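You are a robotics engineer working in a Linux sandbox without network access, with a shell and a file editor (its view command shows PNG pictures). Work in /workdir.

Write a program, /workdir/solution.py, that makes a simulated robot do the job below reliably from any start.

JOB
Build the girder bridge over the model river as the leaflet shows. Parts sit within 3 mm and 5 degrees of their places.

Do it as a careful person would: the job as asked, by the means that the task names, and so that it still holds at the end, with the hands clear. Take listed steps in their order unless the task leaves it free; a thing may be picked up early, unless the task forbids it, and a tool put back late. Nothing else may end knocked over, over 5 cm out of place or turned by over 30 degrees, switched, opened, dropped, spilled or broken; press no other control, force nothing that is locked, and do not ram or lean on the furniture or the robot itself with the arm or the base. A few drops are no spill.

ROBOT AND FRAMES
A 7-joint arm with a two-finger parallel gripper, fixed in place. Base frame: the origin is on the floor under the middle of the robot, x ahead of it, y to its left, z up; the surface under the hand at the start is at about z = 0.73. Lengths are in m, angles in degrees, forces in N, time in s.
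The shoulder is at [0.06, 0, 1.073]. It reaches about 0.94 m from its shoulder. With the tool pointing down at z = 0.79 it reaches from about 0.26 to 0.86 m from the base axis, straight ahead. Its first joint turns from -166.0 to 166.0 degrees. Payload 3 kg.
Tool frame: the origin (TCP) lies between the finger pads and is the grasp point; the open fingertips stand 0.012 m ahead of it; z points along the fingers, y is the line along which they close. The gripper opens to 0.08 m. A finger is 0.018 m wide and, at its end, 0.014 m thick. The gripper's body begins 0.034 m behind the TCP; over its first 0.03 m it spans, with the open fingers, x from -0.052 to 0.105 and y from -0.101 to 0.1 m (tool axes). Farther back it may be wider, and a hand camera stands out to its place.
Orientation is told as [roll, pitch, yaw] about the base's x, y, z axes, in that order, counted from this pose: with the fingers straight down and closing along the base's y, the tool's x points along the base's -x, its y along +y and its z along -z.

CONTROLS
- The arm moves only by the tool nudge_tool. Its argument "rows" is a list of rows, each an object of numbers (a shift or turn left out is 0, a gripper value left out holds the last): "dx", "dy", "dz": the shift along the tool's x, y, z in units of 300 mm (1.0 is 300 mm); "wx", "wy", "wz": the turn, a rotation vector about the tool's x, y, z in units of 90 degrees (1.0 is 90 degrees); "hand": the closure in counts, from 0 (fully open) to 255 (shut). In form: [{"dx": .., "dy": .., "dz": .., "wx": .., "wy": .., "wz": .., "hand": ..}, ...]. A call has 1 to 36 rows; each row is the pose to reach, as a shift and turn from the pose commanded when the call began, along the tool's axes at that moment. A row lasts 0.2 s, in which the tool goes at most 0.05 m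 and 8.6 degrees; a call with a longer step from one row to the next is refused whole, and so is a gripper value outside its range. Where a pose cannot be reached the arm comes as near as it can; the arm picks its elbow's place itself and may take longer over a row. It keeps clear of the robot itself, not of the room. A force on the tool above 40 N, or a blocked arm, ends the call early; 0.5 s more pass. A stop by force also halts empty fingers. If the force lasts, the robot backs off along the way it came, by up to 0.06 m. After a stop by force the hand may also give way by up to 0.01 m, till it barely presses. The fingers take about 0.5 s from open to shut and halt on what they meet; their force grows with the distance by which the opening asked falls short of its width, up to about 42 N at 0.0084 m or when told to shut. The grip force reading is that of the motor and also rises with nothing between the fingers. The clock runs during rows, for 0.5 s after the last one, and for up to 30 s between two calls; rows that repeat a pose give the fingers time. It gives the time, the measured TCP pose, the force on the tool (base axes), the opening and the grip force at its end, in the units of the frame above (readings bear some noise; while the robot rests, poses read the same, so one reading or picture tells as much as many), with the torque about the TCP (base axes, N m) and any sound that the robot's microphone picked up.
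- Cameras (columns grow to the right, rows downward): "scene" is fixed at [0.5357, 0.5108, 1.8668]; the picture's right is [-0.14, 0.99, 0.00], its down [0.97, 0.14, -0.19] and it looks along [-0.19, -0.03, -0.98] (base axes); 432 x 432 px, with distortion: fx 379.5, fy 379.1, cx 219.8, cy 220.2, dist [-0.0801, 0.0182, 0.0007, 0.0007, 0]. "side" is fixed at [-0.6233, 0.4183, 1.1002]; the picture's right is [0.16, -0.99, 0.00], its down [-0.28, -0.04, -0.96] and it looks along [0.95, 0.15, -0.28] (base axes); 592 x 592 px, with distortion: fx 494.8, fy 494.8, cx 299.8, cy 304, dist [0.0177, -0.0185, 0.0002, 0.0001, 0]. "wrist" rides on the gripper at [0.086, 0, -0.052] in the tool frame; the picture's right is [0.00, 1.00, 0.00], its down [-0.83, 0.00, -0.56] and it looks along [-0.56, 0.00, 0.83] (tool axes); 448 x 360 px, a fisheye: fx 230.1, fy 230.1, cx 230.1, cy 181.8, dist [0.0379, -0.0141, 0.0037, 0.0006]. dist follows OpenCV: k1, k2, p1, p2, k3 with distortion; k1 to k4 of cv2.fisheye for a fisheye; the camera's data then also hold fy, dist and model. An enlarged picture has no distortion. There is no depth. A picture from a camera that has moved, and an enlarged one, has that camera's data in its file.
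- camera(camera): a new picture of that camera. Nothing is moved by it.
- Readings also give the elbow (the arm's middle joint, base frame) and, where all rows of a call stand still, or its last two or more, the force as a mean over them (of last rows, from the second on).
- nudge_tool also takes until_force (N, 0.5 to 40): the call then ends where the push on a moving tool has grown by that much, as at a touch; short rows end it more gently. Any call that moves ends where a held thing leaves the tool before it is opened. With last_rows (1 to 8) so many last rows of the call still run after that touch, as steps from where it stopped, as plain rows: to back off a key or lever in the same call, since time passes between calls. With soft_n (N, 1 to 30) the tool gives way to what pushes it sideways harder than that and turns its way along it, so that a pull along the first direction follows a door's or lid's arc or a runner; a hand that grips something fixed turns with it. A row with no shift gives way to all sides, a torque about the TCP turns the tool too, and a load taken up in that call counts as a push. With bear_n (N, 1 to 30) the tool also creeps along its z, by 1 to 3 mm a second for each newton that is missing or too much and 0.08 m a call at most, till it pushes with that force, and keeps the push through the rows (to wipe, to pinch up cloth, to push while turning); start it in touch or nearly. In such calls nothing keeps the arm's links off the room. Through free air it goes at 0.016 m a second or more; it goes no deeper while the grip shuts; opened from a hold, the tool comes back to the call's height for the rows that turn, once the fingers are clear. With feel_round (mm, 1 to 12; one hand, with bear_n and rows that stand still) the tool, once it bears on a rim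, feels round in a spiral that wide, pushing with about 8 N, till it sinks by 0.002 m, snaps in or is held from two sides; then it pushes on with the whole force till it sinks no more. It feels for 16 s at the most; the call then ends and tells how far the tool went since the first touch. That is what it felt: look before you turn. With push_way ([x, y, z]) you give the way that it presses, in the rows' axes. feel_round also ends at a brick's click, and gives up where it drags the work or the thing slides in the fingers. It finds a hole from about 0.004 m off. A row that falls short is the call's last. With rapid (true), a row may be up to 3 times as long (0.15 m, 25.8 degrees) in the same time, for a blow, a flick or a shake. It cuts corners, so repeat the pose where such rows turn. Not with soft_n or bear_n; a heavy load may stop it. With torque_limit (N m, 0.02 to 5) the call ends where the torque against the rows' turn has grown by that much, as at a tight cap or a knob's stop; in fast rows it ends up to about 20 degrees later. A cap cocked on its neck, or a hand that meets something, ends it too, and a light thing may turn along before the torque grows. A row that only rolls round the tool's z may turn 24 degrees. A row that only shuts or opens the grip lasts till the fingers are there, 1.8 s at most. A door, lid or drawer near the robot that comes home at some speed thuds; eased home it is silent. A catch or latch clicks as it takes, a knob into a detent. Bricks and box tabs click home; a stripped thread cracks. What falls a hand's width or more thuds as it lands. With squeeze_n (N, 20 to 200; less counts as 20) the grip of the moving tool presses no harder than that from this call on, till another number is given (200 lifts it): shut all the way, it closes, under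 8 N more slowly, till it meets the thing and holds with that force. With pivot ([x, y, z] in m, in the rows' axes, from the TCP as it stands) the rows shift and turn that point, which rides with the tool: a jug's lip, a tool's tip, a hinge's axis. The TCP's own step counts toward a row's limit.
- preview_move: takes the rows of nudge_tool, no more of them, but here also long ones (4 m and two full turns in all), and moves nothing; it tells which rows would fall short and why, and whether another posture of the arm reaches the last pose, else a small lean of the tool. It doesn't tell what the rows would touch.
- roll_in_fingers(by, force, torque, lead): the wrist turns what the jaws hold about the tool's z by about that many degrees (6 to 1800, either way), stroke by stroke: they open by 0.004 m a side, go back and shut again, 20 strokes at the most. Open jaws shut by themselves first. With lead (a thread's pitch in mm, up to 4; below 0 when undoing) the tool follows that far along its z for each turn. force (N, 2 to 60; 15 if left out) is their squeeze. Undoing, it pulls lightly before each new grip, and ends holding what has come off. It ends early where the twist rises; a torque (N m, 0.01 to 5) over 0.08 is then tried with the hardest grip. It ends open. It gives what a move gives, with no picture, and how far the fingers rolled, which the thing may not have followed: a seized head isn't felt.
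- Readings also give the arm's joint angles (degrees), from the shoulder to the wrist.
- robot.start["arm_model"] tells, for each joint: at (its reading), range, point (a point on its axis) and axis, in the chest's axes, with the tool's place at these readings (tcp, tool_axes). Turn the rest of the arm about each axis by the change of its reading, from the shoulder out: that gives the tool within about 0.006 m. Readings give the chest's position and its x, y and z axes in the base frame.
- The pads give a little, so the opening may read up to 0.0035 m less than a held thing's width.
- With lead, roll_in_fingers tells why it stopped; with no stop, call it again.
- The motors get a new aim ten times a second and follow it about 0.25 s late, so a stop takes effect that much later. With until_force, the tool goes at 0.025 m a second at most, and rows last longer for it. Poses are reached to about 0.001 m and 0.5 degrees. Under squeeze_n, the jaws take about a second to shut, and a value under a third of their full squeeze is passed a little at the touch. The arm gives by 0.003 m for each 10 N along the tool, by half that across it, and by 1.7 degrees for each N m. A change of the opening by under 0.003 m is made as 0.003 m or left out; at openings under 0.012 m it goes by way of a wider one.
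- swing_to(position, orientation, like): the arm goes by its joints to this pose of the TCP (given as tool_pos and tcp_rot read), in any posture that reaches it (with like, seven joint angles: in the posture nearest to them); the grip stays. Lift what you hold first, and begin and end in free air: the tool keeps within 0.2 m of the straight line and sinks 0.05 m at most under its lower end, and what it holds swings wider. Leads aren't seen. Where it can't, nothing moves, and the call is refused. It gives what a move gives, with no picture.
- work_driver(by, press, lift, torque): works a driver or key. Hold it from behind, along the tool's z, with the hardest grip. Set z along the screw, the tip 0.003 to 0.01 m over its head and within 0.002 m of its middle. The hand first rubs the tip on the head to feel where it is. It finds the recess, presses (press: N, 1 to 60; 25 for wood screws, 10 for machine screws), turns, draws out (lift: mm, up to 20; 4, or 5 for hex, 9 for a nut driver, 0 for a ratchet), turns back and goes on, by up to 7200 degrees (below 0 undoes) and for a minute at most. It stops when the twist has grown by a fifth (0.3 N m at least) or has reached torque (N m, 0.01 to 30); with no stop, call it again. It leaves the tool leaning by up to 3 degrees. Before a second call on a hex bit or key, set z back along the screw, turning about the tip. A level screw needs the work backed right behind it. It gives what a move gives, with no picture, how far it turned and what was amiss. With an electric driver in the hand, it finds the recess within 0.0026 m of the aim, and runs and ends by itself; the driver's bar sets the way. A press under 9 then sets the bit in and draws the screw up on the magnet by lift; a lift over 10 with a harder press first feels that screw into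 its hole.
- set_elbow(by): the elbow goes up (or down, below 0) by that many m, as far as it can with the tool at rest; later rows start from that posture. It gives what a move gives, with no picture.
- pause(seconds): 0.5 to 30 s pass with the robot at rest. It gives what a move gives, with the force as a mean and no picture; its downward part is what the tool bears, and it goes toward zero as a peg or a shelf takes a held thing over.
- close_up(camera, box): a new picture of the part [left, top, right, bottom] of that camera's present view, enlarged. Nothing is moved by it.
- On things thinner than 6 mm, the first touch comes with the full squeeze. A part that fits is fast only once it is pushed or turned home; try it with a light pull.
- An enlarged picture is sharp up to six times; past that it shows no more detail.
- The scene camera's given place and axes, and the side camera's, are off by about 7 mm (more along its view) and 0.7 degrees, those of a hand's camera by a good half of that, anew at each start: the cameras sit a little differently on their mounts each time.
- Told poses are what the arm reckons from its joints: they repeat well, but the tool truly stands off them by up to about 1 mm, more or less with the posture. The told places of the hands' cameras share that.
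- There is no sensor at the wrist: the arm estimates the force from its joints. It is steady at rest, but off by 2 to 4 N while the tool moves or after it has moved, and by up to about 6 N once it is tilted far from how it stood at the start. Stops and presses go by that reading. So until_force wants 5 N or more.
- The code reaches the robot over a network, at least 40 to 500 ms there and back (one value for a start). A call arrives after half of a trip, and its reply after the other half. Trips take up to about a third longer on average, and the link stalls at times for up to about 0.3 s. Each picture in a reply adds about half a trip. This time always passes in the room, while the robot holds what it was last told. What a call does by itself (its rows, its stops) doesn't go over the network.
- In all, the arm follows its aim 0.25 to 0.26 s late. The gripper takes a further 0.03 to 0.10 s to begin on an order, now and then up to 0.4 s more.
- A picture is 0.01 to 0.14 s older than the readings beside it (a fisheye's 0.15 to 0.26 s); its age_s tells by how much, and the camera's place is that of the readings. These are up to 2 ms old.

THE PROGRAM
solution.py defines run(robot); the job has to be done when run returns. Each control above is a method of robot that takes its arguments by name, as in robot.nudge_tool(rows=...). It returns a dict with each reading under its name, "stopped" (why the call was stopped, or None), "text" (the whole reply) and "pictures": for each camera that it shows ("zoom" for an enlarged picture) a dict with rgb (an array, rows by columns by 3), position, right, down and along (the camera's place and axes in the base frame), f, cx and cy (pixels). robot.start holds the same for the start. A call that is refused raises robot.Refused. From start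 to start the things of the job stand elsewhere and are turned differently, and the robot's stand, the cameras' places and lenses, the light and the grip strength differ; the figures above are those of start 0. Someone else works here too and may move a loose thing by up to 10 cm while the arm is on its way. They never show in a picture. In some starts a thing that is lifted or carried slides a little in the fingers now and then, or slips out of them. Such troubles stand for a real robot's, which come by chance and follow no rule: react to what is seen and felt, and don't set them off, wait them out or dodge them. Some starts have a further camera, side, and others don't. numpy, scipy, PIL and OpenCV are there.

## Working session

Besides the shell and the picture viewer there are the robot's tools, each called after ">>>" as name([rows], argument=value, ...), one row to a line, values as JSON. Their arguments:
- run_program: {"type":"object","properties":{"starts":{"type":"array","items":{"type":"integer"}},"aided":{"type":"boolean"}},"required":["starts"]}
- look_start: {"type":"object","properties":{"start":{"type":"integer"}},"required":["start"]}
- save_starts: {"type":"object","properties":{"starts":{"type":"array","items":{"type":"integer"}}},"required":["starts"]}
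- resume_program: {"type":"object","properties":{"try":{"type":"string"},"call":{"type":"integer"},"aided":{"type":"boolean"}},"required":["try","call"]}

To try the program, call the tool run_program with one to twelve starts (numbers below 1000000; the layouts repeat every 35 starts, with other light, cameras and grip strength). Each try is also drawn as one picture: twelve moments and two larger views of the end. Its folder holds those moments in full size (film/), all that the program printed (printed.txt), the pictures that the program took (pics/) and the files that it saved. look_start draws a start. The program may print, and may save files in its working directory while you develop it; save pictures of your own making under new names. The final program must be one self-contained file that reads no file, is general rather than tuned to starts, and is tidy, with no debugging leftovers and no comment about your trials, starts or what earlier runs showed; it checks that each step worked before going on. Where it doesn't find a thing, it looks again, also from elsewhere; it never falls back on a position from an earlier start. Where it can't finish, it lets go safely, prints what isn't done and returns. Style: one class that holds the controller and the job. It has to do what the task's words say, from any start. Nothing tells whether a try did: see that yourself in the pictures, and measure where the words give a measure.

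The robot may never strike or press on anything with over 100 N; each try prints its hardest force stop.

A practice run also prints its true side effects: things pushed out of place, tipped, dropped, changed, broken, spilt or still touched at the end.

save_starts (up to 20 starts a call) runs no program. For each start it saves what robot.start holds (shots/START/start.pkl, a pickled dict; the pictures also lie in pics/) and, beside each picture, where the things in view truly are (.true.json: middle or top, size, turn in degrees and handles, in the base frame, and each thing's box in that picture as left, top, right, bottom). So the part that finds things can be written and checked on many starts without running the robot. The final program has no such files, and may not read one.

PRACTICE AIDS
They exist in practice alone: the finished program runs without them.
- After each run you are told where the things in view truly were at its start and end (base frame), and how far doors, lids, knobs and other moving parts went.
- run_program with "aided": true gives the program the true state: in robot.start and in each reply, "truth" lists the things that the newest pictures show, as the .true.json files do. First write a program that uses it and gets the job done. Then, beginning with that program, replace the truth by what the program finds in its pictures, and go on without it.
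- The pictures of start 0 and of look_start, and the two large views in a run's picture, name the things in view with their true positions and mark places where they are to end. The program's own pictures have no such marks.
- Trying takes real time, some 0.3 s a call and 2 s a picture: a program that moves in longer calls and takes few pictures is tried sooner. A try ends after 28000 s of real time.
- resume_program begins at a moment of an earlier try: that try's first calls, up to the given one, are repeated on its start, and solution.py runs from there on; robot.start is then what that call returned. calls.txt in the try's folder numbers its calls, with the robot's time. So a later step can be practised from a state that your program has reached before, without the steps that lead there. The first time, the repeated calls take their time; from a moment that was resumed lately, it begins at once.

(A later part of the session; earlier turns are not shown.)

```bash
cd /workdir && sed -n 420,810p src/e_main.py
```

```text
        return (inv(self.base) @ result.pose)[1, 3] if result.count > 100 and result.match > 0.4 else 0

    def misfit(self, step, views):
        """How far a part is from the place of this step, as a share of what is allowed; nan if the place isn't seen."""
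        expected = self.base @ step.place
        others = [thing for thing in self.bridge() if gap(thing[1], expected)[0] > 1]
        slips = [(0, 0, 0), (0, 4, 0), (0, 4, 2.5), (0, 4, -2.5)] + [(x, 2, 0) for x in (6, -6, 12, -12, 18, -18)]
        starts = [expected @ shift(x, 0, z) @ turn(Y, pitch) for x, z, pitch in slips]
        result = best_fit(step.shape, starts, views, (2, 2, 2, 2, 2, 2), axes=expected, others=others)
        if result.count < 60:
            return np.nan
        if result.match < (0.3 if result.colour > 0.3 else 0.5):
            return np.inf
        errors = apply(result.pose, step.shape.vertices) - apply(expected, step.shape.vertices)
        return max(np.linalg.norm(errors, axis=2).max() / 4.2, np.linalg.norm(errors.mean((0, 1))) / 2.8,
                   abs(self.sway(views)) / 2.2 if step is STEPS[-1] else 0)

    def judge(self, step, views):
        """The misfit of a step's part. Where it seems only a little amiss, a close look decides."""
        misfit = self.misfit(step, views)
        if 1 < misfit < 2.5:
            tools = [self.base @ step.place @ half @ frame(Z * step.shape.high, TOOL_DOWN) for half in HALF_TURNS]
            views = self.look_closely(min(tools, key=lambda tool: strain(tool) + gap(tool, self.tool)[1] / 90))
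            self.check_base(views)
            misfit = self.misfit(step, views)
        return misfit

    def inspect(self, views):
        """Checks the base and the parts that nothing covers; those that don't sit right are to be built in again."""
        if not self.check_base(views):
            self.base = self.find_base(self.overlook(self.base[:3, 3], 600))
            self.check_base(views)
        uppermost = max(self.built, key=lambda step: step.place[2, 3], default=None)
        for step in self.built:
            if (step.shape is uppermost.shape or step.shape is TRACK) and self.judge(step, views) > 1:
                self.built = without(self.built, step)
        self.pending = [step for step in STEPS if all(step is not done for done in self.built)]
        if self.pending and self.judge(self.pending[0], views) < 1:
            self.built.append(self.pending.pop(0))

    # ------------------------------------------------------------ planning

    def plans(self, part, goals, options, extras=0):
        """Grasps, out of these options, that take a part from where it lies to one of the goals; the best first."""
        if not goals or not options:
            return []
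        around, elsewhere = self.obstacles(), self.obstacles(part)
        grasp_costs, widths, poses = options
        picks, drops = part.pose @ poses, np.array(goals)[:, None] @ poses
        turning = abs(twist_of(picks) - twist_of(self.tool)) + abs(twist_of(picks) - twist_of(drops))
        tried = sum(abs(tools - tool)[..., :3, :].dot([40, 40, 40, 1]).sum(-1) < radius
                    for tools in (picks, drops) for tool, radius in self.dead_ends)
        at_pick, at_drop = (np.maximum(strain(tools), strain(backed(tools, 55))) for tools in (picks, drops))
        costs = grasp_costs + 3 * tried + at_pick + at_drop + turning / 600 + np.reshape(extras, (-1, 1))
        slack = shift(z=0.4 if part.shape is TRACK else 0)

        @cache
        def fingers_room(k):
            between_jaws = picks[k, None, :3, 3], picks[k, None, :3, :3], np.array([[PAD_HALF, widths[k] / 2, 10]])
            if clearance(between_jaws, elsewhere)[0] < -1:
                return -np.inf, None
            return max((min(room(make_hand(widths[k] + 2 * side), [picks[k], backed(picks[k], 30)], around), 0) - loss,
                        widths[k] + 2 * side) for side, loss in ((7, 0), (3.5, 0.3)) if widths[k] + 2 * side <= 80)

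        plans, limit, tries = [], 25 + np.min(extras) / 2, 0
        for index in np.argsort(costs, axis=None):
            goal, k = divmod(index, len(poses))
            if costs[goal, k] > limit or tries > 800:
                break
            spare, opening = fingers_room(k)
            if spare > -3:
                drop, tries = slack @ drops[goal, k], tries + 1
                tight = min(room(make_hand(widths[k] + 6), [drop, backed(drop, 30)], elsewhere), 0)
                if tight > -3:
                    plans.append(Record(cost=costs[goal, k] - spare - tight, part=part, goal=goals[goal], step=None,
                                        rough=False, grasp=poses[k], width=widths[k], opening=opening))
                    limit = min(limit, plans[-1].cost + 0.7)
        return sorted(plans, key=lambda plan: plan.cost)

    def berths(self, part, attitudes):
        """Free places, on the boards or between them, where a part can rest with one of these rolls and pitches."""
        shape, obstacles = part.shape, self.obstacles(part)
        if shape.name in HOLDERS and attitudes == [(0, 0)]:
            poses = [holder @ half for holder in self.holders(shape) for half in HALF_TURNS]
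            return [pose for pose in poses if all(gap(pose, other.pose)[0] > 20 for other in self.loose)]
        post = make_solid([block(25, 25, (3, 100))])
        spots = [board @ shift(x, y, 8) for board in self.boards for x in (-70, 0, 70) for y in (-100, -50, 0)]
        spots.sort(key=lambda spot: gap(spot, part.pose)[0] / 20 + np.linalg.norm(spot[:3, 3] - SHOULDER) / 10
                   - clearance(boxes_of([(post, spot)]), obstacles, 80).min())
        if len(self.boards) == 2:
            spots.insert(0, frame(np.mean([apply(board, -115 * Y) for board in self.boards], axis=0)))
        rests = [resting(shape, *attitude, 0.4) for attitude in attitudes]
        poses = (spot @ turn(Z, angle) @ rest for spot in spots for angle in range(0, 360, 30) for rest in rests)

        def fit_for_it(pose):
            # A long, thin part that stands on its end may topple, and must then still come to lie on a board.
            if slender(shape) and abs(pose[2, 0]) > 0.9:
                toppled = apply(pose, shape.middle + np.outer((1, -1), 140 * Y))
                on_boards = [(abs(apply(inv(board), toppled))[:, :2] < 165).all(1) for board in self.boards]
                if not np.any(on_boards, axis=0).all() or np.linalg.norm(toppled - SHOULDER, axis=1).max() > 800:
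                    return False
            return clearance(boxes_of([(shape, shift(z=12) @ pose)]), obstacles).min() > 11

        return list(islice(filter(fit_for_it, poses), 36 * len(rests)))

    def plans_by_berth(self, part, goals, roll):
        """Grasps that put a part down where it can be taken to a goal: upright, or on its end if it has fallen."""
        berths = self.berths(part, [(0, 90), (0, -90)] if roll else [(0, 0)])
        lying, upright, onward = part.pose, grasps(part.shape, 0), []
        for part.pose in berths:
            onward.append(min((plan.cost for plan in self.plans(part, goals, upright)), default=np.inf))
        part.pose = lying
        return self.plans(part, berths, grasps(part.shape, roll), np.add(onward, 3))

    def plans_to_clear(self, part):
        """Grasps that merely take a part, as it lies, to a free place: any one, so that a second try differs."""
        roll, plans = roll_of(part.pose), []
        berths = self.berths(part, [(roll, 0)])
        extras = 10 + self.chance.random(len(berths))
        for angle in range(int(round(roll / 15)) * 15 - 30, int(round(roll / 15)) * 15 + 31, 15):
            plans += self.plans(part, berths, grasps(part.shape, angle), extras + abs(angle - roll) / 15)
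            slant = (angle + 90) % 180 - 90
            if slender(part.shape) and 0 < abs(slant) <= 60:
                options = grasps(part.shape, angle - slant, slant)
                plans += self.plans(part, berths, options, extras + (abs(angle - roll) + abs(slant)) / 15)
        for plan in plans:
            plan.rough = True
        return plans

    def transfers(self, part, step):
        """Plans for the next transfer of a part on its way into the bridge, or out of the way; the best first."""
        if part.shape is not step.shape:
            return sorted(self.plans_to_clear(part), key=lambda plan: plan.cost)
        goals = [self.base @ step.place @ half for half in HALF_TURNS]
        roll = 0 if abs(part.pose[2, 0]) > 0.9 else 90 * round(roll_of(part.pose) / 90)
        plans = [] if roll else self.plans(part, goals, grasps(part.shape, 0))
        for plan in plans:
            plan.step = step
        if all(plan.cost > 8 for plan in plans):
            plans += self.plans_by_berth(part, goals, roll)
        if all(plan.cost > 18 for plan in plans) and (not plans or settled(part.shape, part.pose) is None):
            plans += self.plans_to_clear(part)
        return sorted(plans, key=lambda plan: plan.cost + 8 * plan.rough)

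    def plan_for(self, part, step):
        """The best transfer of a part that the arm can make, or None."""
        for _ in range(6):
            plans = self.transfers(part, step)
            for plan in plans[:4]:
                pick, drop = part.pose @ plan.grasp, plan.goal @ plan.grasp
                way = [backed(pick, 55), pick, raised(pick, 100), raised(drop, 50), drop, backed(drop, 55)]
                if self.reachable(way):
                    return plan
                self.dead_ends.append((drop if self.reachable(way[:3]) else pick, 45))
            if not plans:
                break
        return None

    # ------------------------------------------------------------ handling

    def locate(self, part, views):
        """Corrects a loose part's pose from close pictures; tells whether it is still there."""
        shape, others = part.shape, self.things(part)
        steps = [(0, 0), (0, 3), (0, -3)] + [(x, 0) for x in (4.5, -4.5, 9, -9, 18, -18)]
        best = best_fit(shape, [part.pose @ shift(*step) for step in steps], views, LYING, others=others)
        if (slender(shape) and best.match < 0.6) or (shape is PIER and best.pose[2, 2] < 0.7):
            # From afar, it is easily taken for one that lies the other way round.
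            rival = best_fit(shape, [swung(shape, best.pose, 180 * X)], views, LYING, (2, 4), others=others)
            best = rival if rival.merit > (1.3 if slender(shape) else 1) * abs(best.merit) else best
        latest = fit(shape, best.pose, views[-1:], UNMOVED, 0.5, others=others)
        if best.count < 100 or best.match < (0.35 if best.colour > 0.3 else 0.55) or latest.match < 0.33:
            return False
        part.pose, level = best.pose, settled(shape, best.pose)
        if level is not None:
            result = fit(shape, level, views, (5, 5, 0.3, 0.1, 0.1, 5), 1.5, others=others)
            if result.support > 0.9 * best.support:
                part.pose = result.pose
        return True

    def neighbours(self, parts):
        """The other loose parts that lie within a finger's width of these, the nearest first."""
        boxes = boxes_of([(part.shape, part.pose) for part in parts])
        others = [(clearance(boxes_of([(other.shape, other.pose)]), boxes).min(), other)
                  for other in self.loose if other.shape is not parts[0].shape]
        return [other for distance, other in sorted(others, key=lambda pair: pair[0]) if distance < 25]

    def approach(self, step, stuck):
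        """Brings the open hand over a part for this step or, if stuck, over one that hems it in; gives the plan."""
        parts = sorted((part for part in self.loose if part.shape is step.shape),
                       key=lambda part: gap(part.pose, self.base @ step.place)[0] / 2000 - part.pose[2, 2])
        for part in parts + self.neighbours(parts) * stuck:
            self.focus = part.pose
            for looks in range(4):
                plan, expected = self.plan_for(part, step), part.pose
                if plan is None:
                    break
                if not self.locate(part, self.look_closely(expected @ plan.grasp, plan.opening)):
                    self.dead_ends.append((expected @ plan.grasp, 20))
                    raise RuntimeError(f'the {part.shape.name} is not where it was')
                if max(gap(expected, part.pose)) < 4 and (looks or not plan.rough):
                    return plan
        raise RuntimeError(f'there is no way to grip the {step.shape.name}')

    def pick(self, plan):
        part = plan.part
        tool = part.pose @ plan.grasp
        self.go(blend(self.tool, backed(tool, 45)))
        self.dead_ends.append((tool, 20))
        if self.feel_to(tool) > 2.5:
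            raise RuntimeError(f'the fingers met something beside the {part.shape.name}')
        self.follow([self.tool] * 2, 0, squeeze_n=40)
        if self.opening < 2.5 or not (plan.rough or -4 < self.opening - plan.width < 2.5):
            raise RuntimeError(f'the fingers did not close on the {part.shape.name}')
        self.dead_ends.pop()
        self.loose, pose = without(self.loose, part), inv(self.tool) @ part.pose
        self.held = Record(shape=part.shape, pose=pose if plan.rough else squared(pose, plan.grasp), rough=plan.rough,
                           grip=plan.grasp[:3, 3], origin=part.pose)
        self.go(blend(self.tool, raised(self.tool, 22), 8))

    def check_hold(self, view):
        """Measures how the held part sits in the fingers, where it may have slid; tells whether it could."""
        held = self.held
        if held.shape is RAILING and abs(held.pose[1, 1]) > 0.99:
            # From above, a railing's bars show only how it lies sideways; a slide shows on the face of its end.
            pose = fit(RAILING, self.tool @ held.pose, [view], (0.01, 1, 0.01, 0.4, 0.01, 0.4), 1.2, self.tool).pose
            hold, near_end = inv(self.tool) @ pose, RAILING.middle + X * RAILING.high * np.sign(held.pose[0, 0])
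            view = self.magnify(apply(pose, near_end))
            best = fit_held(RAILING_ENDS, hold, self.tool, [view])
        else:
            best = fit_held(held.shape, held.pose, self.tool, [view])
        if best.match < 0.42:
            return False
        # The jaws centre what they hold, which shows where their middle truly is.
        aside = shift(y=apply(inv(self.tool) @ best.pose, held.grip)[1] * (abs(held.pose[1, 1]) > 0.99))
        self.tool, self.offset = self.tool @ aside, self.offset @ aside
        self.camera_on_hand = inv(aside) @ self.camera_on_hand
        held.pose = inv(self.tool) @ best.pose
        return True

    def let_go(self):
        """Opens the fingers as wide as there is room for, and draws them back."""
        obstacles, self.held, away = self.obstacles(), None, backed(self.tool, 55)
        openings = [min(round(self.opening) + play, 80) for play in (7, 12, 20)]
        opening = max(openings, key=lambda width: min(room(make_hand(width), [self.tool], obstacles), 0) + width / 50)
        self.follow([self.tool] * 2, opening)
        self.go(blend(self.tool, away, 14))

    def straighten(self):
        """With a seated railing in the fingers, pushes the deck back over the piers if the girders lean."""
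        for _ in range(3):
            views = [self.photograph(NEAR)]
            sway = self.sway(views) if self.check_base(views) else 0
            if abs(sway) < 1.5:
                break
            aside = frame(sway * self.base[:3, 1])
            self.follow([aside @ self.tool] * 2)
            self.base = aside @ self.base

    def build_in(self, step, goal):
        """Lowers the held part into its place, lets go, and checks that it sits right."""
        place, self.focus = inv(self.base) @ goal, goal

        def aim(height):
            return shift(z=height) @ self.base @ place @ inv(self.held.pose)

        def measure():
            view = self.photograph(NEAR)
            if not self.check_hold(view):
                raise RuntimeError(f'the {step.shape.name} cannot be made out in the fingers')
            return self.check_base([view])

        def seated():
            if self.tool[2, 3] - aim(0)[2, 3] < 2.1:
                return True
            measure()
            distance, angle = gap(self.tool @ self.held.pose, self.base @ place)
            return distance < 3.6 and angle < 1.5

        def feel_round():
            self.follow([self.tool] * 3, bear_n=9, feel_round=2, push_way=(-self.tool[2, :3]).tolist())
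            return seated()

        self.travel(aim(step.depth + 10))
        if not measure():
            raise RuntimeError('the base is not where it was')
        for attempt in range(4):
            for _ in range(3):
                self.feel_to(aim(step.depth + 4))
                measure()
                distance, angle = gap(self.tool, aim(step.depth + 4))
                if distance < 1.5 and angle < 0.7:
                    break
            self.follow([aim(step.depth + 2)] * 2)
            self.feel_to(aim(0.6))
            if seated() or (attempt and feel_round()):
                break
            self.go(blend(self.tool, shift(z=step.depth + 2) @ self.tool, 8))
        else:
            raise RuntimeError(f'the {step.shape.name} does not go home')
        if step.shape is TRACK:
            # The fingertips have come down on the girders, and would drag them over as they open.
            self.follow([shift(z=1.6) @ self.tool] * 2)
        elif step.shape is RAILING:
            self.straighten()
        tool = self.tool
        self.let_go()
        self.built.append(self.pending.pop(0))
        views = [self.photograph(NEAR), self.look_aside(tool)]
        if not (self.check_base(views) and self.judge(step, views) < 1):
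            raise RuntimeError(f'the {step.shape.name} does not seem to sit right')

    def set_down(self, goal):
        """Puts the held part down on a board: by sight as far as it shows, then by touch."""
        self.focus = goal
        self.travel(goal @ inv(self.held.pose))
        for height in (18, 6):
            seen = not self.held.rough and self.check_hold(self.photograph(NEAR))
            tool = goal @ inv(self.held.pose)
            self.feel_to(shift(z=height) @ tool)
        self.feel_to(shift(z=-4 if seen else -12) @ tool)
        part = Record(shape=self.held.shape, pose=self.tool @ self.held.pose, score=0.5, merit=0.1)
        self.let_go()
        self.loose.append(part)
        return seen

    def free_hand(self):
        """Puts down what the hand holds, opens it and takes it up, clear of everything."""
        if self.held:
            self.follow(blend(self.tool, raised(self.tool, 15), 8))
            part = Record(shape=self.held.shape, pose=self.tool @ self.held.pose)
            berths = self.berths(part, [(90 * round(roll_of(part.pose) / 90), 0)])
            plans = self.plans(part, berths, [np.zeros(1), [self.opening], inv(self.held.pose)[None]])
            self.set_down(plans[0].goal if plans else self.held.origin)
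        elif self.opening > 2.5:
            self.follow([self.tool] * 2, self.opening + 7)
        self.follow(blend(self.tool, self.above(self.tool, TABLE + 170), 20))
        if strain(self.tool) > 1:
            self.follow(blend(self.tool, frame(0.2 * (SHOULDER - self.tool[:3, 3])) @ self.tool))

    def recover(self, thorough):
        """After a mishap: frees the hand and looks at the place where it happened, if need be at all the rest too."""
        mishap, holding = self.focus, self.held is not None
        self.free_hand()
        for pose in self.boards * thorough + [self.focus] * holding + [mishap]:
            self.rescan(pose[:3, 3], 200)

    def advance(self, stuck):
        """Takes the next part one transfer nearer to its place."""
        step = self.pending[0]
        if not any(part.shape is step.shape for part in self.loose):
            return self.search(step.shape)
        plan = self.approach(step, stuck)
        self.pick(plan)
        if plan.step:
            self.build_in(step, plan.goal)
        elif not self.set_down(plan.goal):
            self.rescan(plan.goal[:3, 3], 200)
        if not self.pending:
            self.inspect(self.look_twice(self.base[:3, 3], 340))

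    def build(self):
        amiss, troubles = False, []
        for _ in range(6 * len(STEPS)):
            setbacks = troubles.count(len(self.built))
            try:
                if amiss:
                    self.recover(thorough=setbacks % 3 == 0)
                else:
                    self.advance(stuck=setbacks > 1)
                amiss = False
            except (RuntimeError, self.robot.Refused) as trouble:
                amiss = True
                troubles.append(len(self.built))
                print(f'Trouble: {trouble}.')
            if len(troubles) > MOST_TROUBLES or not (self.pending or amiss):
                break

    def run(self):
        for stage in (lambda: (self.survey(), self.build()), self.free_hand):
            try:
                stage()
            except (RuntimeError, self.robot.Refused) as trouble:
                print(f'Stopped: {trouble}.')
        print('Not built in: ' + ', '.join(step.shape.name for step in self.pending) if self.pending
              else 'The bridge is built.')


def run(robot):
    BridgeBuilder(robot).run()
```

```bash
cd /workdir && cat src/c_vision.py
```

```text
# ---------------------------------------------------------------- seeing

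OPPONENT = np.array([[0.33, 0.34, 0.33], [1.2, -1.2, 0], [0.5, 0.5, -1.0]], np.float32)

# Doubts: shifts along and turns about three axes.
ON_TABLE = (20, 20, 0.5, 0.1, 0.1, 10)
LYING = (10, 10, 3, 4, 4, 10)
FALLEN = (10, 10, 6, 8, 8, 10)
UNMOVED = (1.5, 1.5, 1, 0.7, 0.7, 0.7)


def camera_of(picture):
    axes = Rotation.from_matrix(np.array([picture[k] for k in ('right', 'down', 'along')]).T).as_matrix()
    return frame(np.multiply(picture['position'], 1000), axes)


def make_view(picture, mount=np.eye(4)):
    """A pinhole picture with its camera (corrected by 'mount'), its colour slopes and its tints."""
    told = camera_of(picture)
    rgb = picture['rgb'].astype(np.float32)
    fine, soft = (cv2.GaussianBlur(rgb, (0, 0), sigma) for sigma in (0.7, 2.0))
    red, green, blue = np.log(fine + 8).transpose(2, 0, 1)
    tints = np.dstack([red - green, blue - green, green])
    wood = tints[(red - green > 0.05) & (red - green < 0.5) & (blue - green < -0.22)]
    tints -= np.median(wood, axis=0) if len(wood) > 2000 else (0.18, -0.36, 4.8)
    return Record(told=told, camera=told @ mount, f=picture['f'], centre=np.array([picture['cx'], picture['cy']]),
                  size=len(rgb), light=soft + 14, tints=tints, hand=[],
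                  du=cv2.Sobel(fine, -1, 1, 0) / 8, dv=cv2.Sobel(fine, -1, 0, 1) / 8)


def project(view, points):
    """Pixels and depths of points given in the base frame."""
    local = (points - view.camera[:3, 3]) @ view.camera[:3, :3]
    depth = np.maximum(local[..., 2], 1.0)
    return local[..., :2] / depth[..., None] * view.f + view.centre, depth


def sample(image, pixels):
    grid = pixels.reshape(len(pixels), -1, 2).astype(np.float32)
    values = cv2.remap(image, grid, None, cv2.INTER_LINEAR, borderMode=cv2.BORDER_CONSTANT)
    return values.reshape(pixels.shape[:-1] + image.shape[2:])


def hidden(points, eye, things):
    """Which points lie behind one of the things, (shape, pose) pairs, as seen from the eye."""
    covered = np.zeros(len(points), bool)
    for shape, pose in things:
        local, source = apply(inv(pose), points), apply(inv(pose), eye)
        rays = unit(local - source)
        to_middle = shape.middle - source
        aside = np.linalg.norm(np.cross(rays, to_middle), axis=1)
        near = np.flatnonzero(~covered & (aside < np.linalg.norm(shape.high - shape.middle)))
        normals, bounds = shape.planes[..., :3].reshape(-1, 3), shape.planes[..., 3].ravel() - 0.08
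        for some in np.array_split(near, len(near) * len(bounds) // 100000 + 1):
            rate = normals @ (source - local[some]).T + 1e-9
            reach = ((bounds[:, None] - normals @ local[some].T) / rate).reshape(len(shape.planes), 10, len(some))
            entering = rate.reshape(reach.shape) < 0
            enter, leave = np.where(entering, reach, 0).max(1), np.where(entering, 1, reach).min(1)
            covered[some] = (enter < leave).any(0)
    return covered


def in_sight(view, points, things):
    pixels, depth = project(view, points)
    seen = (depth > 20) & (pixels > 3).all(1) & (pixels < view.size - 4).all(1)
    seen[seen] = ~hidden(points[seen], view.camera[:3, 3], things + view.hand)
    return seen


def likeness(tints, tint):
    """1 where the colour lies in the tint's range, fading to 0 outside it."""
    low, high = np.array(tint, np.float32).T
    outside = np.maximum(np.maximum(low - tints, tints - high), 0)
    return np.exp(-(outside ** 2).sum(-1) / 0.05 ** 2)


def evidence(contrast):
    return contrast ** 2 / (contrast ** 2 + 0.05 ** 2)


def find_edges(view, pixels, normals, spread):
    """Looks along the normals for edges; gives the likely offset to one, and the belief in it."""
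    pitch = 0.5 if spread < 3 else 1.0
    count = int((2.5 * spread + 1) / pitch) + 1
    offsets = np.arange(-count, count + 1) * pitch
    lines = pixels[:, None] + offsets[:, None] * normals[:, None]
    du, dv, light = (sample(image, lines) for image in (view.du, view.dv, view.light))
    nu, nv = normals.T[..., None, None].astype(np.float32)
    across, along = du * nu + dv * nv, dv * nu - du * nv
    height = np.linalg.norm(across @ OPPONENT.T, axis=2)
    before, here, after = height[:, :-2], height[:, 1:-1], height[:, 2:]
    peak = (here > before) & (here >= after)
    place = offsets[1:-1] + peak * pitch * 0.5 * (before - after) / np.minimum(before + after - 2 * here, -1e-6)
    contrast = [np.linalg.norm(slope / (light + 1) @ OPPONENT.T, axis=2)[:, 1:-1] for slope in (across, along)]
    weight = peak * evidence(np.maximum(contrast[0] - contrast[1], 0)) * np.exp(-0.5 * (place / spread) ** 2)
    total = weight.sum(1)
    return (weight ** 2 * place).sum(1) / ((weight ** 2).sum(1) + 1e-9), np.minimum(total, weight.max(1))


def visible_edges(view, shape, pose, others):
    points, ways = apply(pose, shape.points), shape.ways @ pose[:3, :3].T
    sideways = np.linalg.norm(np.cross(ways, unit(points - view.camera[:3, 3])), axis=1) > 0.2
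    return np.flatnonzero(sideways & in_sight(view, points, [(shape, pose), *others]))


def edge_equations(view, points, ways, about, spread):
    """Pixel offsets of edge points, their weights, and how they change with a step of the
    thing (along the axes of the pose 'about') and with a step of the camera."""
    pixels, depth = project(view, points)
    normals = unit((project(view, points + 0.1 * ways)[0] - pixels) @ [[0, 1], [-1, 0]])
    width = np.clip(spread * view.f / np.median(depth), 1.0, 14.0)
    offsets, belief = find_edges(view, pixels, normals, width)
    lean = -((pixels - view.centre) * normals).sum(1, keepdims=True)
    slope = np.hstack([view.f * normals, lean]) / depth[:, None] @ view.camera[:3, :3].T
    rates = []
    for pose in (about, view.camera):
        twist = np.radians(np.cross(points - pose[:3, 3], slope))
        rates.append(np.hstack([slope @ pose[:3, :3], twist @ pose[:3, :3]]))
    return offsets, belief, width, np.hstack([rates[0], -rates[1]])


def fit(shape, pose, views, doubt, spread=3.0, axes=None, others=(), mount_doubt=None):
    """Moves a shape until its edges lie on those of the pictures.

    'pose' is where it is expected and 'doubt' by how much that may be off (three shifts and
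    three turns along 'axes', the base's if left out). 'spread' is how far to look for the
    edges. With 'mount_doubt', the camera's place on the hand is corrected in the same fit.
    The result's match tells how well its edges show on average, and its support how much
    more they show in sum than edges would by chance.
    """
    about = frame(apply(pose, shape.middle)) if axes is None else axes
    mount = inv(views[0].told) @ views[0].camera
    stiffness = np.r_[doubt, mount_doubt if mount_doubt else [1e-6] * 6] ** -2.0
    state = np.zeros(12)
    spreads = np.r_[np.geomspace(spread, 0.3, max(2, int(2.5 * np.log2(spread / 0.3)))), 0.3, 0.3]
    for turn_number, spread in enumerate(spreads):
        moved = about @ pose_of(state[:6])
        now = moved @ inv(about) @ pose
        if turn_number in (0, len(spreads) // 2):
            chosen = [visible_edges(view, shape, now, others) for view in views]
        matrix, vector, beliefs = np.diag(stiffness), -stiffness * state, [np.zeros(0)]
        for view, index in zip(views, chosen):
            if mount_doubt:
                view.camera = view.told @ mount @ pose_of(state[6:])
            if len(index):
                offsets, belief, width, rates = edge_equations(
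                    view, apply(now, shape.points[index]), shape.ways[index] @ now[:3, :3].T,
                    frame(moved[:3, 3], about[:3, :3]), spread)
                weights = belief * min(1, 80 / len(index)) / (0.25 + 0.15 * width ** 2)
                matrix += rates.T * weights @ rates
                vector += rates.T @ (weights * offsets)
                beliefs.append(belief)
        state += np.linalg.solve(matrix, vector)
    beliefs = np.concatenate(beliefs)
    return Record(shape=shape, pose=about @ pose_of(state[:6]) @ inv(about) @ pose, count=len(beliefs),
                  match=beliefs.sum() / (len(beliefs) + 1), support=(beliefs - 0.25).sum() / len(shape.points),
                  mount=mount @ pose_of(state[6:]))


def top_and_ring(shape, pose):
    """Points on the coloured faces that look up, and points in a ring just around them."""
    top = shape.skin[shape.normals @ pose[2, :3] > 0.4]
    up = (abs(pose[2, :3]) / (shape.high - shape.low)).argmax()
    shares = np.array([s for s in product(np.linspace(-1, 1, 5), repeat=3) if s[up] == 0 and max(np.abs(s)) == 1])
    ring = shape.middle + shares * (shape.high - shape.middle + 6)
    ring[:, up] = top[:, up].mean() if len(top) else 0
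    return apply(pose, top), apply(pose, ring)


def colour_match(view, shape, pose, others=()):
    """How well the shape's tint shows on it and not around it, where no other thing accounts for it."""
    eye, alike, total = view.camera[:3, 3], [thing for thing in others if thing[0].tint is shape.tint], 0
    for points, sign in zip(top_and_ring(shape, pose), (1, -0.6)):
        points = points[in_sight(view, points, [(shape, pose), *others])]
        if len(points):
            pixels = project(view, points)[0]
            # Wood in a glare looks as pale as the palest parts.
            glare = (sample(view.light, pixels)[:, 1] > 260) & (sign < 0)
            weights = 1 - 0.8 * (glare | hidden(3 * points - 2 * eye, eye, alike))
            total += sign * np.mean(weights * likeness(sample(view.tints, pixels), shape.tint))
    return total


def best_fit(shape, starts, views, doubt, spreads=(2,), axes=None, others=()):
    """The best of the fits from several starts, of which the first is the expected pose.

    Its score tells how well its edges and its colour show; its merit, by which rival fits
    are ranked, also counts how many edges it accounts for.
    """
    results = [fit(shape, start, views, doubt, spread, axes, others) for start, spread in product(starts, spreads)]
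    for result in results:
        result.colour = np.mean([colour_match(view, shape, result.pose, others) for view in views])
        result.score = result.match * result.colour
        result.merit = result.support / len(views) * (0.3 + max(result.colour, 0))
    return max(results, key=lambda result: result.merit * (1 - 0.008 * sum(gap(result.pose, starts[0]))))


def fit_held(shape, hold, tool, views):
    """The best fit of a part that was last seen at 'hold' in the tool's frame, and may have slid between the pads."""
    # Only the edges that run from pad to pad show such a slide well, so they count several times.
    crosswise = abs(shape.ways @ hold[1, :3]) > 0.9
    shape = with_edges(shape, np.repeat(np.arange(len(crosswise)), np.where(crosswise, 4, 1)))

    def tries(pose, *slides):
        return [fit(shape, tool @ shift(x, 0, z) @ turn(Y, pitch) @ pose, views, (1.5, 0.5, 1.5, 0.4, 1, 0.4), 1.2, tool)
                for x, z, pitch in product(*slides)]

    def worth(result):
        slide = sum(gap(tool, result.pose @ inv(hold)))
        return (result.match - 0.25) * min(result.count / (results[0].count + 1) + 0.2, 1) * (1 - 0.008 * slide)

    results = tries(hold, (0, 4, -4), (0, 4), (0, 3, -3, 6, -6))
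    if max(results, key=worth).match < 0.47:
        results += tries(hold, (0, 5, -5, 10, -10), (0, 4, 8), (0, 5, -5, 9, -9, 13, -13))
    results += tries(inv(tool) @ max(results, key=worth).pose, (0, 1.7, -1.7), (0, 1.5, -1.5), (0.5, -0.5))
    return max(results, key=worth)


def swung(shape, pose, vector):
    """The pose turned about the middle of the shape's body."""
    middle = (shape.skin.min(0) + shape.skin.max(0)) / 2
    return pose @ frame(middle) @ turn(vector) @ frame(-middle)


def resting(shape, roll, pitch, height):
    """The pose of a shape that is rolled and pitched, with its lowest point at a height over the origin."""
    tipped = turn(Y, pitch) @ turn(X, roll)
    return shift(*-apply(tipped, shape.middle)[:2], height - apply(tipped, shape.vertices)[..., 2].min()) @ tipped


def plan_maps(view, grid, level):
    """The picture laid out on a level grid: edge evidence in eight directions, and the tints."""
    fine = cv2.resize(grid, None, fx=2, fy=2)
    pixels = project(view, np.dstack([fine, np.full(fine.shape[:2], level)]))[0].astype(np.float32)
    du, dv = (sample(slope / view.light @ OPPONENT.T, pixels) for slope in (view.du, view.dv))
    uu, uv, vv = ((a * b).sum(2) for a, b in ((du, du), (du, dv), (dv, dv)))
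    east, north = (np.gradient(pixels, axis=k) for k in (1, 0))
    edges = []
    for angle in np.arange(8, dtype=np.float32) * np.pi / 8:
        u, v = unit(np.cos(angle) * east + np.sin(angle) * north).transpose(2, 0, 1)
        along = u * u * uu + 2 * u * v * uv + v * v * vv
        contrast = np.maximum(np.sqrt(abs(uu + vv - along)) - np.sqrt(abs(along)), 0)
        edges.append(cv2.GaussianBlur(cv2.dilate(evidence(contrast), None), (0, 0), 1.0)[::2, ::2].copy())
    return edges, sample(view.tints, pixels[::2, ::2])


def sweep(shape, rest, grid, margin, layers_at, count):
    """Tries a resting shape at every heading and every inner place of a grid; gives the likeliest, with their votes."""
    points, ways = apply(rest, shape.points), shape.ways @ rest[:3, :3].T
    seen = ~hidden(points, np.array([0, 0, TABLE + 500]), [(shape, rest)]) & (abs(ways[:, 2]) < 0.6)
    choose = np.random.default_rng(0).permutation
    index = choose(np.flatnonzero(seen))[:80]
    top, ring = top_and_ring(shape, rest)
    top = choose(top)[:24]
    points, angles = np.vstack([points[index], top, ring]), heading(ways[index].T)
    weights = np.r_[[1 / len(index)] * len(index), [0.8 / max(len(top), 1)] * len(top), [-0.4 / len(ring)] * len(ring)]
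    cell, size = grid[0, 1, 0] - grid[0, 0, 0], len(grid) - 2 * margin
    layers = [layers_at(level) for level in np.round(points[:, 2] / (4 * cell)) * 4 * cell]
    radius = np.linalg.norm(points[:, :2], axis=1).max()
    best, best_yaw = np.zeros((2, size, size), np.float32)
    for yaw in np.arange(0, 180 if abs(rest[2, 2]) > 0.999 and not shape.middle[1] else 360, 115 * cell / radius):
        cells = np.round(apply(turn(Z, yaw), points)[:, :2] / cell).astype(int) + margin
        kinds = np.r_[np.round((angles + yaw) / 22.5).astype(int) % 8, [8] * (len(top) + len(ring))]
        total = np.zeros((size, size), np.float32)
        for (i, j), layer, kind, weight in zip(cells, layers, kinds, weights):
            cv2.scaleAdd(layer[kind][j:j + size, i:i + size], weight, total, total)
        best_yaw[total > best] = yaw
        np.maximum(best, total, out=best)
    found = []
    for _ in range(count):
        j, i = np.unravel_index(best.argmax(), best.shape)
        found.append((best[j, i], shift(*grid[j + margin, i + margin]) @ turn(Z, best_yaw[j, i]) @ rest))
        cv2.circle(best, (int(i), int(j)), 6, 0, -1)
    return found


def detect(views, shape, rests, centre, reach, cell=2.5, count=4, doubt=FALLEN, others=()):
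    """Fits of the shape in pictures, the best first."""
    radius = max(np.linalg.norm(apply(rest, shape.vertices)[..., :2], axis=2).max() for rest in rests)
    margin = int((radius + 12) / cell) + 2
    line = np.arange(-int(reach / cell) - margin, int(reach / cell) + margin + 1) * float(cell)
    grid = np.stack(np.meshgrid(centre[0] + line, centre[1] + line), axis=2)

    @cache
    def layers_at(level):
        edges, tints = zip(*[plan_maps(view, grid, level) for view in views])
        return [*np.mean(edges, axis=0), np.mean([likeness(tint, shape.tint) for tint in tints], axis=0)]

    guesses = [guess for rest in rests for guess in sweep(shape, rest, grid, margin, layers_at, count)]
    poses = []
    for vote, pose in sorted(guesses, key=lambda guess: -guess[0]):
        rivals = sum(np.linalg.norm(apply(pose, shape.middle) - apply(other, shape.middle)) < 25 for other in poses)
        if vote > 0.6 and rivals < 4 and len(poses) < 4 * count:
            poses.append(pose)
    results = [best_fit(shape, [pose], views, doubt, (0.6 * cell, 1.6 * cell), others=others) for pose in poses]
    results.sort(key=lambda result: -result.merit)
    return [one for k, one in enumerate(results) if all(max(gap(one.pose, better.pose)) > 3 for better in results[:k])]


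def polish(found, views, others):
    """Tries a doubtful fit again, tilted and shifted a little."""
    if found.score > 0.48:
        return found
    starts = [swung(found.shape, found.pose, vector) for vector in (0 * X, 14 * X, -14 * X, 3 * Y, -3 * Y)]
    aside = np.cross(Z, found.pose[:3, 0])
    starts += [frame(step) @ found.pose for step in (4 * Z, -4 * Z, 5 * aside, -5 * aside)]
    return best_fit(found.shape, starts, views, FALLEN, others=others)


def find_wall(view, board, side):
    """Where a wall meets the table beside a board (side: +1 or -1 along its x), or None."""
    best, wall = 0.45, None
    distances, along = np.arange(130, 600, 2.0), np.arange(-250, 151, 20.0)
    points = np.stack(np.broadcast_arrays(along[None] * -side, distances[:, None], 0.0), axis=2).reshape(-1, 3)
    for angle in range(-20, 21):
        axes = board @ turn(Z, angle - 90 * side)
        spots = apply(axes, points)
        seen = in_sight(view, spots, []).reshape(len(distances), -1)
        tints = sample(view.tints, project(view, spots)[0][None])[0]
        grey = (tints[:, 1] > 0.09).reshape(seen.shape) & seen
        for k in range(5, len(distances) - 40):
            beyond = grey[k:k + 40].sum() / (seen[k:k + 40].sum() + 30)
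            step = (grey[k:k + 4].sum() - grey[k - 4:k].sum()) / (seen[k:k + 4].sum() + 5)
            if beyond > 0.8 and step > best:
                best, wall = step, axes @ shift(0, distances[k] - 1, 0)
    return wall
```

```bash
cd /workdir && cat src/d_plan.py; ls runs | tail -15; cat dev/hist2.py dev/fine.py dev/err.py
```

```text
# ---------------------------------------------------------------- the hand and its room

TOOL_DOWN = np.diag([-1.0, 1.0, -1.0])
CAMERA = np.array([86.0, 0.0, -52.0])
FINGERTIP, PAD_HALF = 12.0, 9.0
UPPER_ARM, FOREARM, LONGEST = 326.6, 392.8, 710.0


@cache
def make_hand(opening, with_camera=True):
    """The hand in the tool's frame, with the clearance that each of its blocks should keep."""
    inner = opening / 2
    fingers = mirrored(block(PAD_HALF, (inner, inner + 14), (-6.5, FINGERTIP)),
                       block(10.5, (inner + 1, inner + 20), (-15, -6.5)),
                       block(10.5, (inner + 3, inner + 27), (-34, -15)))
    body = [block(21, 101, (-100, -34)), block((-54, -21), 30, (-86, -48))]
    if with_camera:
        body += [block((76, 113), 13, (-88, -52)), block((21, 80), 13, (-105, -70)),
                 block(50, 100, (-150, -100)), block(62, 62, (-270, -150))]
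    hand = make_solid(fingers + body)
    hand.margins = np.array([0.7] * 2 + [2.0] * 4 + [7.0] * len(body))
    return hand


def boxes_of(things):
    """Centres, axes and half sizes of the blocks of (solid, pose) pairs."""
    return (np.vstack([apply(pose, (solid.lows + solid.highs) / 2) for solid, pose in things]),
            np.array([pose[:3, :3] for solid, pose in things for _ in solid.lows]),
            np.vstack([(solid.highs - solid.lows) / 2 for solid, _ in things]))


def clearance(boxes, obstacles, enough=40.0):
    """For each box, its distance from the nearest obstacle (at least); negative where they overlap."""
    offsets = np.einsum('bki,abk->abi', obstacles[1], boxes[0][:, None] - obstacles[0])
    rough = np.linalg.norm(np.maximum(abs(offsets) - obstacles[2], 0), axis=2)
    a, b = np.nonzero(rough - np.linalg.norm(boxes[2], axis=1)[:, None] < enough)
    axes = np.einsum('nki,nkj->nij', obstacles[1][b], boxes[1][a])
    own = np.broadcast_to(np.eye(3), axes.shape)
    other = axes.transpose(0, 2, 1)
    crossed = np.cross(own[:, :, None], other[:, None]).reshape(-1, 9, 3)
    ways = np.concatenate([own, other, unit(crossed + 1e-6)], axis=1)
    apart = (abs(ways @ offsets[a, b, :, None]) - abs(ways) @ obstacles[2][b, :, None]
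             - abs(ways @ axes) @ boxes[2][a, :, None]).max((1, 2), initial=-np.inf)
    nearest = np.full(len(boxes[0]), enough)
    np.minimum.at(nearest, a, apart)
    return nearest


def room(hand, tools, obstacles):
    """How much more than its margins the hand keeps from the obstacles at these poses."""
    spare = clearance(boxes_of([(hand, tool) for tool in tools]), obstacles)
    return (spare.reshape(len(tools), -1) - hand.margins).min()


def twist_of(tools):
    """The wrist's twist against the arm, for one tool pose or many."""
    axes = (tools[..., :3, :3] @ TOOL_DOWN).T
    yaw = heading((axes[0, 0] + axes[1, 1], axes[0, 1] - axes[1, 0]))
    return wrap(heading((tools[..., :3, 3] - SHOULDER).T) - yaw + 45).T - 45


def posture(tool):
    """Splits a tool pose into its place, the wrist's twist and the tool's lean, as seen from the shoulder."""
    bearing, twist = heading(tool[:3, 3] - SHOULDER), twist_of(tool)
    lean = turn(Z, -bearing) @ tool @ frame(axes=TOOL_DOWN) @ turn(Z, twist)
    return np.r_[tool[:3, 3], twist, step_of(lean)[3:]]


def tool_at(values):
    """The inverse of posture()."""
    toward = frame(values[:3]) @ turn(Z, heading(values[:3] - SHOULDER))
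    return toward @ turn(values[4:]) @ turn(Z, -values[3]) @ frame(axes=TOOL_DOWN)


def wrist_of(tools):
    """The places of the flange and of the wrist as seen from the shoulder, and the normal of the arm's plane."""
    flange = tools[..., :3, 3] - 207 * tools[..., :3, 2] - SHOULDER
    side = unit(np.cross(Z, flange))
    return flange, flange - 88 * unit(np.cross(tools[..., :3, 2], side)), side


def within_reach(tool):
    """The tool pose, drawn toward the shoulder if the arm would have to straighten for it."""
    wrist = wrist_of(tool)[1]
    return frame(unit(wrist * (1, 1, 0)) * min(LONGEST - np.linalg.norm(wrist), 0)) @ tool


def strain(tools):
    """A cost for nearing the limits of the arm, or for bending the wrist so far back that it may flip over."""
    way, (flange, wrist, side) = tools[..., :3, 2], wrist_of(tools)
    stretch, radius = np.linalg.norm(wrist, axis=-1), np.linalg.norm(flange[..., :2], axis=-1)
    corner = np.arccos(np.minimum((stretch ** 2 + FOREARM ** 2 - UPPER_ARM ** 2) / (2 * stretch * FOREARM), 1))
    slope = np.arctan2(way[..., 2], (way * np.cross(side, Z)).sum(-1))
    sideways = np.arcsin(abs((way * side).sum(-1)))
    bend = np.degrees(np.arcsin(wrist[..., 2] / stretch) - corner - slope - 0.4 * sideways) - 12
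    twist = abs(twist_of(tools) + 45)
    cost = np.maximum([(stretch - 685) / 12, (280 - radius) / 40, (twist - 110) / 25, -bend / 5], 0).sum(0)
    beyond = (stretch > LONGEST) | (radius < 170) | (twist > 150) | (bend < -25) | (way[..., 2] > -0.45)
    return cost + 100 * beyond


def tool_by_joints(model, joints):
    """The tool's pose at these joint angles."""
    pose = shift(z=SHOULDER[2])
    for point, axis, angle in zip(model['point'], model['axis'], np.subtract(joints, model['at'])):
        pivot = frame(np.multiply(point, 1000))
        pose = pose @ pivot @ turn(axis, angle) @ inv(pivot)
    return pose @ frame(np.multiply(model['tcp'], 1000), Rotation.from_matrix(model['tool_axes']).as_matrix().T)


def blend(start, end, most_shift=45.0, most_turn=8.0, late=0):
    """Poses from one tool pose to another. The wrist turns the way its joint allows, late (1) or early (-1)."""
    first, last = posture(start), posture(end)
    count = 1
    while True:
        poses = [tool_at(first + (last - first) * np.repeat([share, share - late * share * (1 - share)], (3, 4)))
                 for share in np.linspace(0, 1, count + 1)]
        excess = np.max([np.divide(gap(a, b), (most_shift, most_turn)) for a, b in zip(poses, poses[1:])])
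        if excess <= 1:
            return poses[1:]
        count = max(count + 1, int(count * excess))


def rows_of(start, poses):
    """The poses as rows for the arm, with turns that run on past a half turn."""
    rows, last = [], np.zeros(3)
    for pose in poses:
        place, vector = np.split(step_of(inv(start) @ pose), 2)
        last = min(vector, vector - 360 * unit(vector), key=lambda option: np.linalg.norm(option - last))
        rows.append(dict(zip(('dx', 'dy', 'dz', 'wx', 'wy', 'wz'), np.r_[place / 300, last / 90].tolist())))
    return rows


def raised(tool, height):
    """The tool pose that much higher, with the pads staying in their planes."""
    way = Z - tool[2, 1] * tool[:3, 1]
    return frame(way * height / way[2]) @ tool


def backed(tool, distance):
    """The tool pose drawn back along the fingers."""
    return tool @ shift(z=-distance)


def slender(shape):
    return shape is GIRDER or shape is RAILING


def roll_of(pose):
    """How far a part is rolled about its length from standing upright."""
    return heading(pose[2, [2, 1]])


def grip_depth(shape, x, roll):
    """The height of the flanks of a rolled part at this point of its length, and how far down the pads may go."""
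    points = shape.vertices[(shape.lows[:, 0] < x + PAD_HALF) & (shape.highs[:, 0] > x - PAD_HALF)].reshape(-1, 3)
    _, spans, heights = apply(turn(X, roll), points).T
    flanks = heights[spans < spans.min() + 0.6], heights[spans > spans.max() - 0.6]
    if roll % 90:
        return min(flank.max() for flank in flanks), 9
    both = np.concatenate(flanks)
    return both.max(), 5.4 if shape is TRACK and roll % 180 == 0 else min(np.ptp(both) - 1.5, 20)


def pad_contact(points):
    """Where the pads meet a part, given its edge points in the tool's frame, and whether they meet it broadly."""
    between, near = (points[(abs(points[:, 0]) < PAD_HALF + play) & (points[:, 2] < FINGERTIP + play)]
                     for play in (-0.9, 2))
    if len(between) < 4:
        return 0, 0, False
    low, high = between[:, 1].min(), between[:, 1].max()
    patches = [np.ptp(between[abs(between[:, 1] - side) < 0.6], axis=0).max() for side in (low, high)]
    return low, high, min(patches) > 8 and np.ptp(near[:, 1]) < high - low + 1.1


def grasps(shape, roll, slant=0):
    """Ways to grip a part that is rolled by this much: their costs, widths and tool poses in its frame.

    At a multiple of 90 degrees the pads lie on its faces; otherwise they pinch two of its edges.
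    A plate that leans by a further 'slant' is pinched by its top, and rises as the jaws close.
    """
    closing, up = turn(X, roll)[1:3, :3]
    pitches, cants = (0, 10, -10, 20, -20, *range(30, 61, 5), *range(-60, -29, 5)), (0, 5, -5, 10, -10)
    if slender(shape) and roll % 180:
        # The jaws don't square a plate by its edges, and the camera has to face it to tell how it hangs.
        pitches, cants = [pitch for pitch in pitches if pitch >= 0], (0,)
    cants = [(cant, turn(X, cant)) for cant in ((0,) if roll % 90 or slant else cants)]
    slanted = turn(X, -slant)
    half, options = shape.high[0], []
    for way, offset in product((1, -1), [x for x in range(-98, 99, 14) if abs(x) <= half - PAD_HALF]):
        along = np.cross(way * closing, -up)
        axes = frame(axes=np.array([along, way * closing, -up]).T)
        top, depth = grip_depth(shape, offset * along[0], roll)
        for pitch, short in product(pitches, np.arange(0, min(depth - 2.9, 8), 2.5)):
            lean = turn(Y, pitch)
            drop = FINGERTIP * lean[2, 2] + PAD_HALF * abs(lean[2, 0])
            pose = frame(offset * along + up * (top - depth + short + drop)) @ axes @ lean
            low, high, sure = pad_contact(apply(inv(pose), shape.points))
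            cost = (abs(offset) / 35 + max(pitch, -1.4 * pitch) / (2 * min(depth, 15)) + 6 * short / depth
                    + 4 * (not sure))
            # The camera has to see the held part well, and of a plain railing also the face of its end.
            cost += max(35 + offset - half, 0) / 8
            if shape is RAILING and roll == 0:
                eye = abs(apply(pose, CAMERA)) - shape.high
                cost += max(27 - heading(eye[[2, 0]]), 0) / 3 + abs(pitch) / 20
            pivot = frame(up * (top - (depth - short) / 2))
            pose = pivot @ slanted @ inv(pivot) @ pose @ shift(y=(low + high) / 2)
            width = (high - low + (depth - short) * abs(slanted[1, 2])) / slanted[1, 1]
            options += [(cost + abs(cant) / 4, round(width, 1), pose @ tilt) for cant, tilt in cants]
    return [np.array(column) for column in zip(*[option for option in options if 3 < option[1] < 72])]


029_start366
029_start367
035_start354
036_start354
037_start354
038_start1002
038_start1003
038_start1008
038_start1009
038_start1012
038_start1039
038_start1040
038_start1046
038_start1052
038_start351
import sys,pickle,numpy as np,re
NOM={'stone pier':[(x,0) for x in(-85,85)],'pier cap':[(x,0) for x in(-85,85)],'plate girder':[(0,y) for y in(-30,30)],'cross beam':[(x,0) for x in(-96,-32,32,96)],'track deck':[(0,0)],'bridge railing':[(0,y) for y in(-45,45)]}
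P=pickle.load(open(f'/workdir/runs/{sys.argv[1]}/log.pkl','rb'))[0]; last=''
for i,p in enumerate(P):
    T=p['truth']
    if not T or 'state' not in p or p['where'] not in('look_aside','look') or not any(t['name']=='river base' for t in T): continue
    B=next(t for t in T if t['name']=='river base'); c=np.array(B['centre'][:2])*1000; st=p['state']; R=st['base'][:2,:2].T; out={}
    for t in T:
        if t['name'] in NOM:
            q=R@(np.array(t['centre'][:2])*1000-c); e=min((q-n for n in NOM[t['name']]),key=np.linalg.norm)
            if np.linalg.norm(e)<8: out.setdefault(t['name'].split()[1][:3],[]).append(e)
    print(i,len(st['built']),c,'believed',(R@(st['base'][:2,3]-c)).round(1),' '.join(f'{k}'+''.join(f'({e[0]:.0f},{e[1]:.0f})' for e in v).replace('-0','0') for k,v in out.items()))
"""offsets of the built parts against the base alone, by vision, next to the rounded truth"""
import sys,glob; sys.path.insert(0,'/workdir/dev')
from offline import *
for pat in sys.argv[1:]:
  for f in sorted(glob.glob(f'/workdir/runs/{pat}*/log.pkl')):
    run=f.split('/')[-2]; P,_=logs(run)
    st=next(p['state'] for p in P[::-1] if 'state' in p); b=restore(st)
    if len(b.built)<13: continue
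    V=[view_of(p) for p in P[-4:]]; T=b.bridge()
    def best(sh,pose,others): return max((fit(sh,pose@shift(x,y),V,(3,3,.5,.2,.2,1),1.5,pose,others) for x,y in ((0,0),(1.5,0),(-1.5,0),(0,1.5),(0,-1.5))),key=lambda r:r.match)
    B=best(BASE,b.base,T[1:]); out=[]; mx=0
    for k,s in enumerate(b.built):
        r=best(s.shape,b.base@s.place,T[:k+1]+T[k+2:]); e=apply(inv(B.pose)@r.pose,s.shape.middle)-apply(s.place,s.shape.middle)
        if k in(0,1,4,5,6,7,10,11,12): out.append(f'{s.shape.name[-4:-1]}({e[0]:.1f},{e[1]:.1f})'); mx=max(mx,np.hypot(*e[:2]))
    print(run[9:],f'{mx:.1f}',*out,flush=True)
"""errors of the finished bridge against the base, from the last truth"""
import sys,glob,pickle,numpy as np
NOM={'stone pier':[(x,0) for x in(-85,85)],'pier cap':[(x,0) for x in(-85,85)],'plate girder':[(0,y) for y in(-30,30)],'cross beam':[(x,0) for x in(-96,-32,32,96)],'track deck':[(0,0)],'bridge railing':[(0,y) for y in(-45,45)]}
for pat in sys.argv[1:]:
  for f in sorted(glob.glob(f'/workdir/runs/{pat}*/log.pkl')):
    P=pickle.load(open(f,'rb'))[0]; T=P[-1]['truth']
    if not T or not any(t['name']=='river base' for t in T): continue
    B=next(t for t in T if t['name']=='river base'); c=np.array(B['centre'][:2])*1000; a=np.radians(B['yaw'])
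    R=np.array([[np.cos(a),np.sin(a)],[-np.sin(a),np.cos(a)]]); out={}
    for t in T:
        if t['name'] in NOM:
            p=R@(np.array(t['centre'][:2])*1000-c); e=min((p-n for n in NOM[t['name']]),key=np.linalg.norm); out.setdefault(t['name'].split()[1][:3],[]).append(e)
    if max(np.linalg.norm(e) for v in out.values() for e in v)>10: continue
    print(f[14:26],' '.join(f'{k}'+''.join(f'({e[0]:.0f},{e[1]:.0f})' for e in v).replace('-0','0') for k,v in out.items()),f'max {max(np.linalg.norm(e) for v in out.values() for e in v):.1f}')
```

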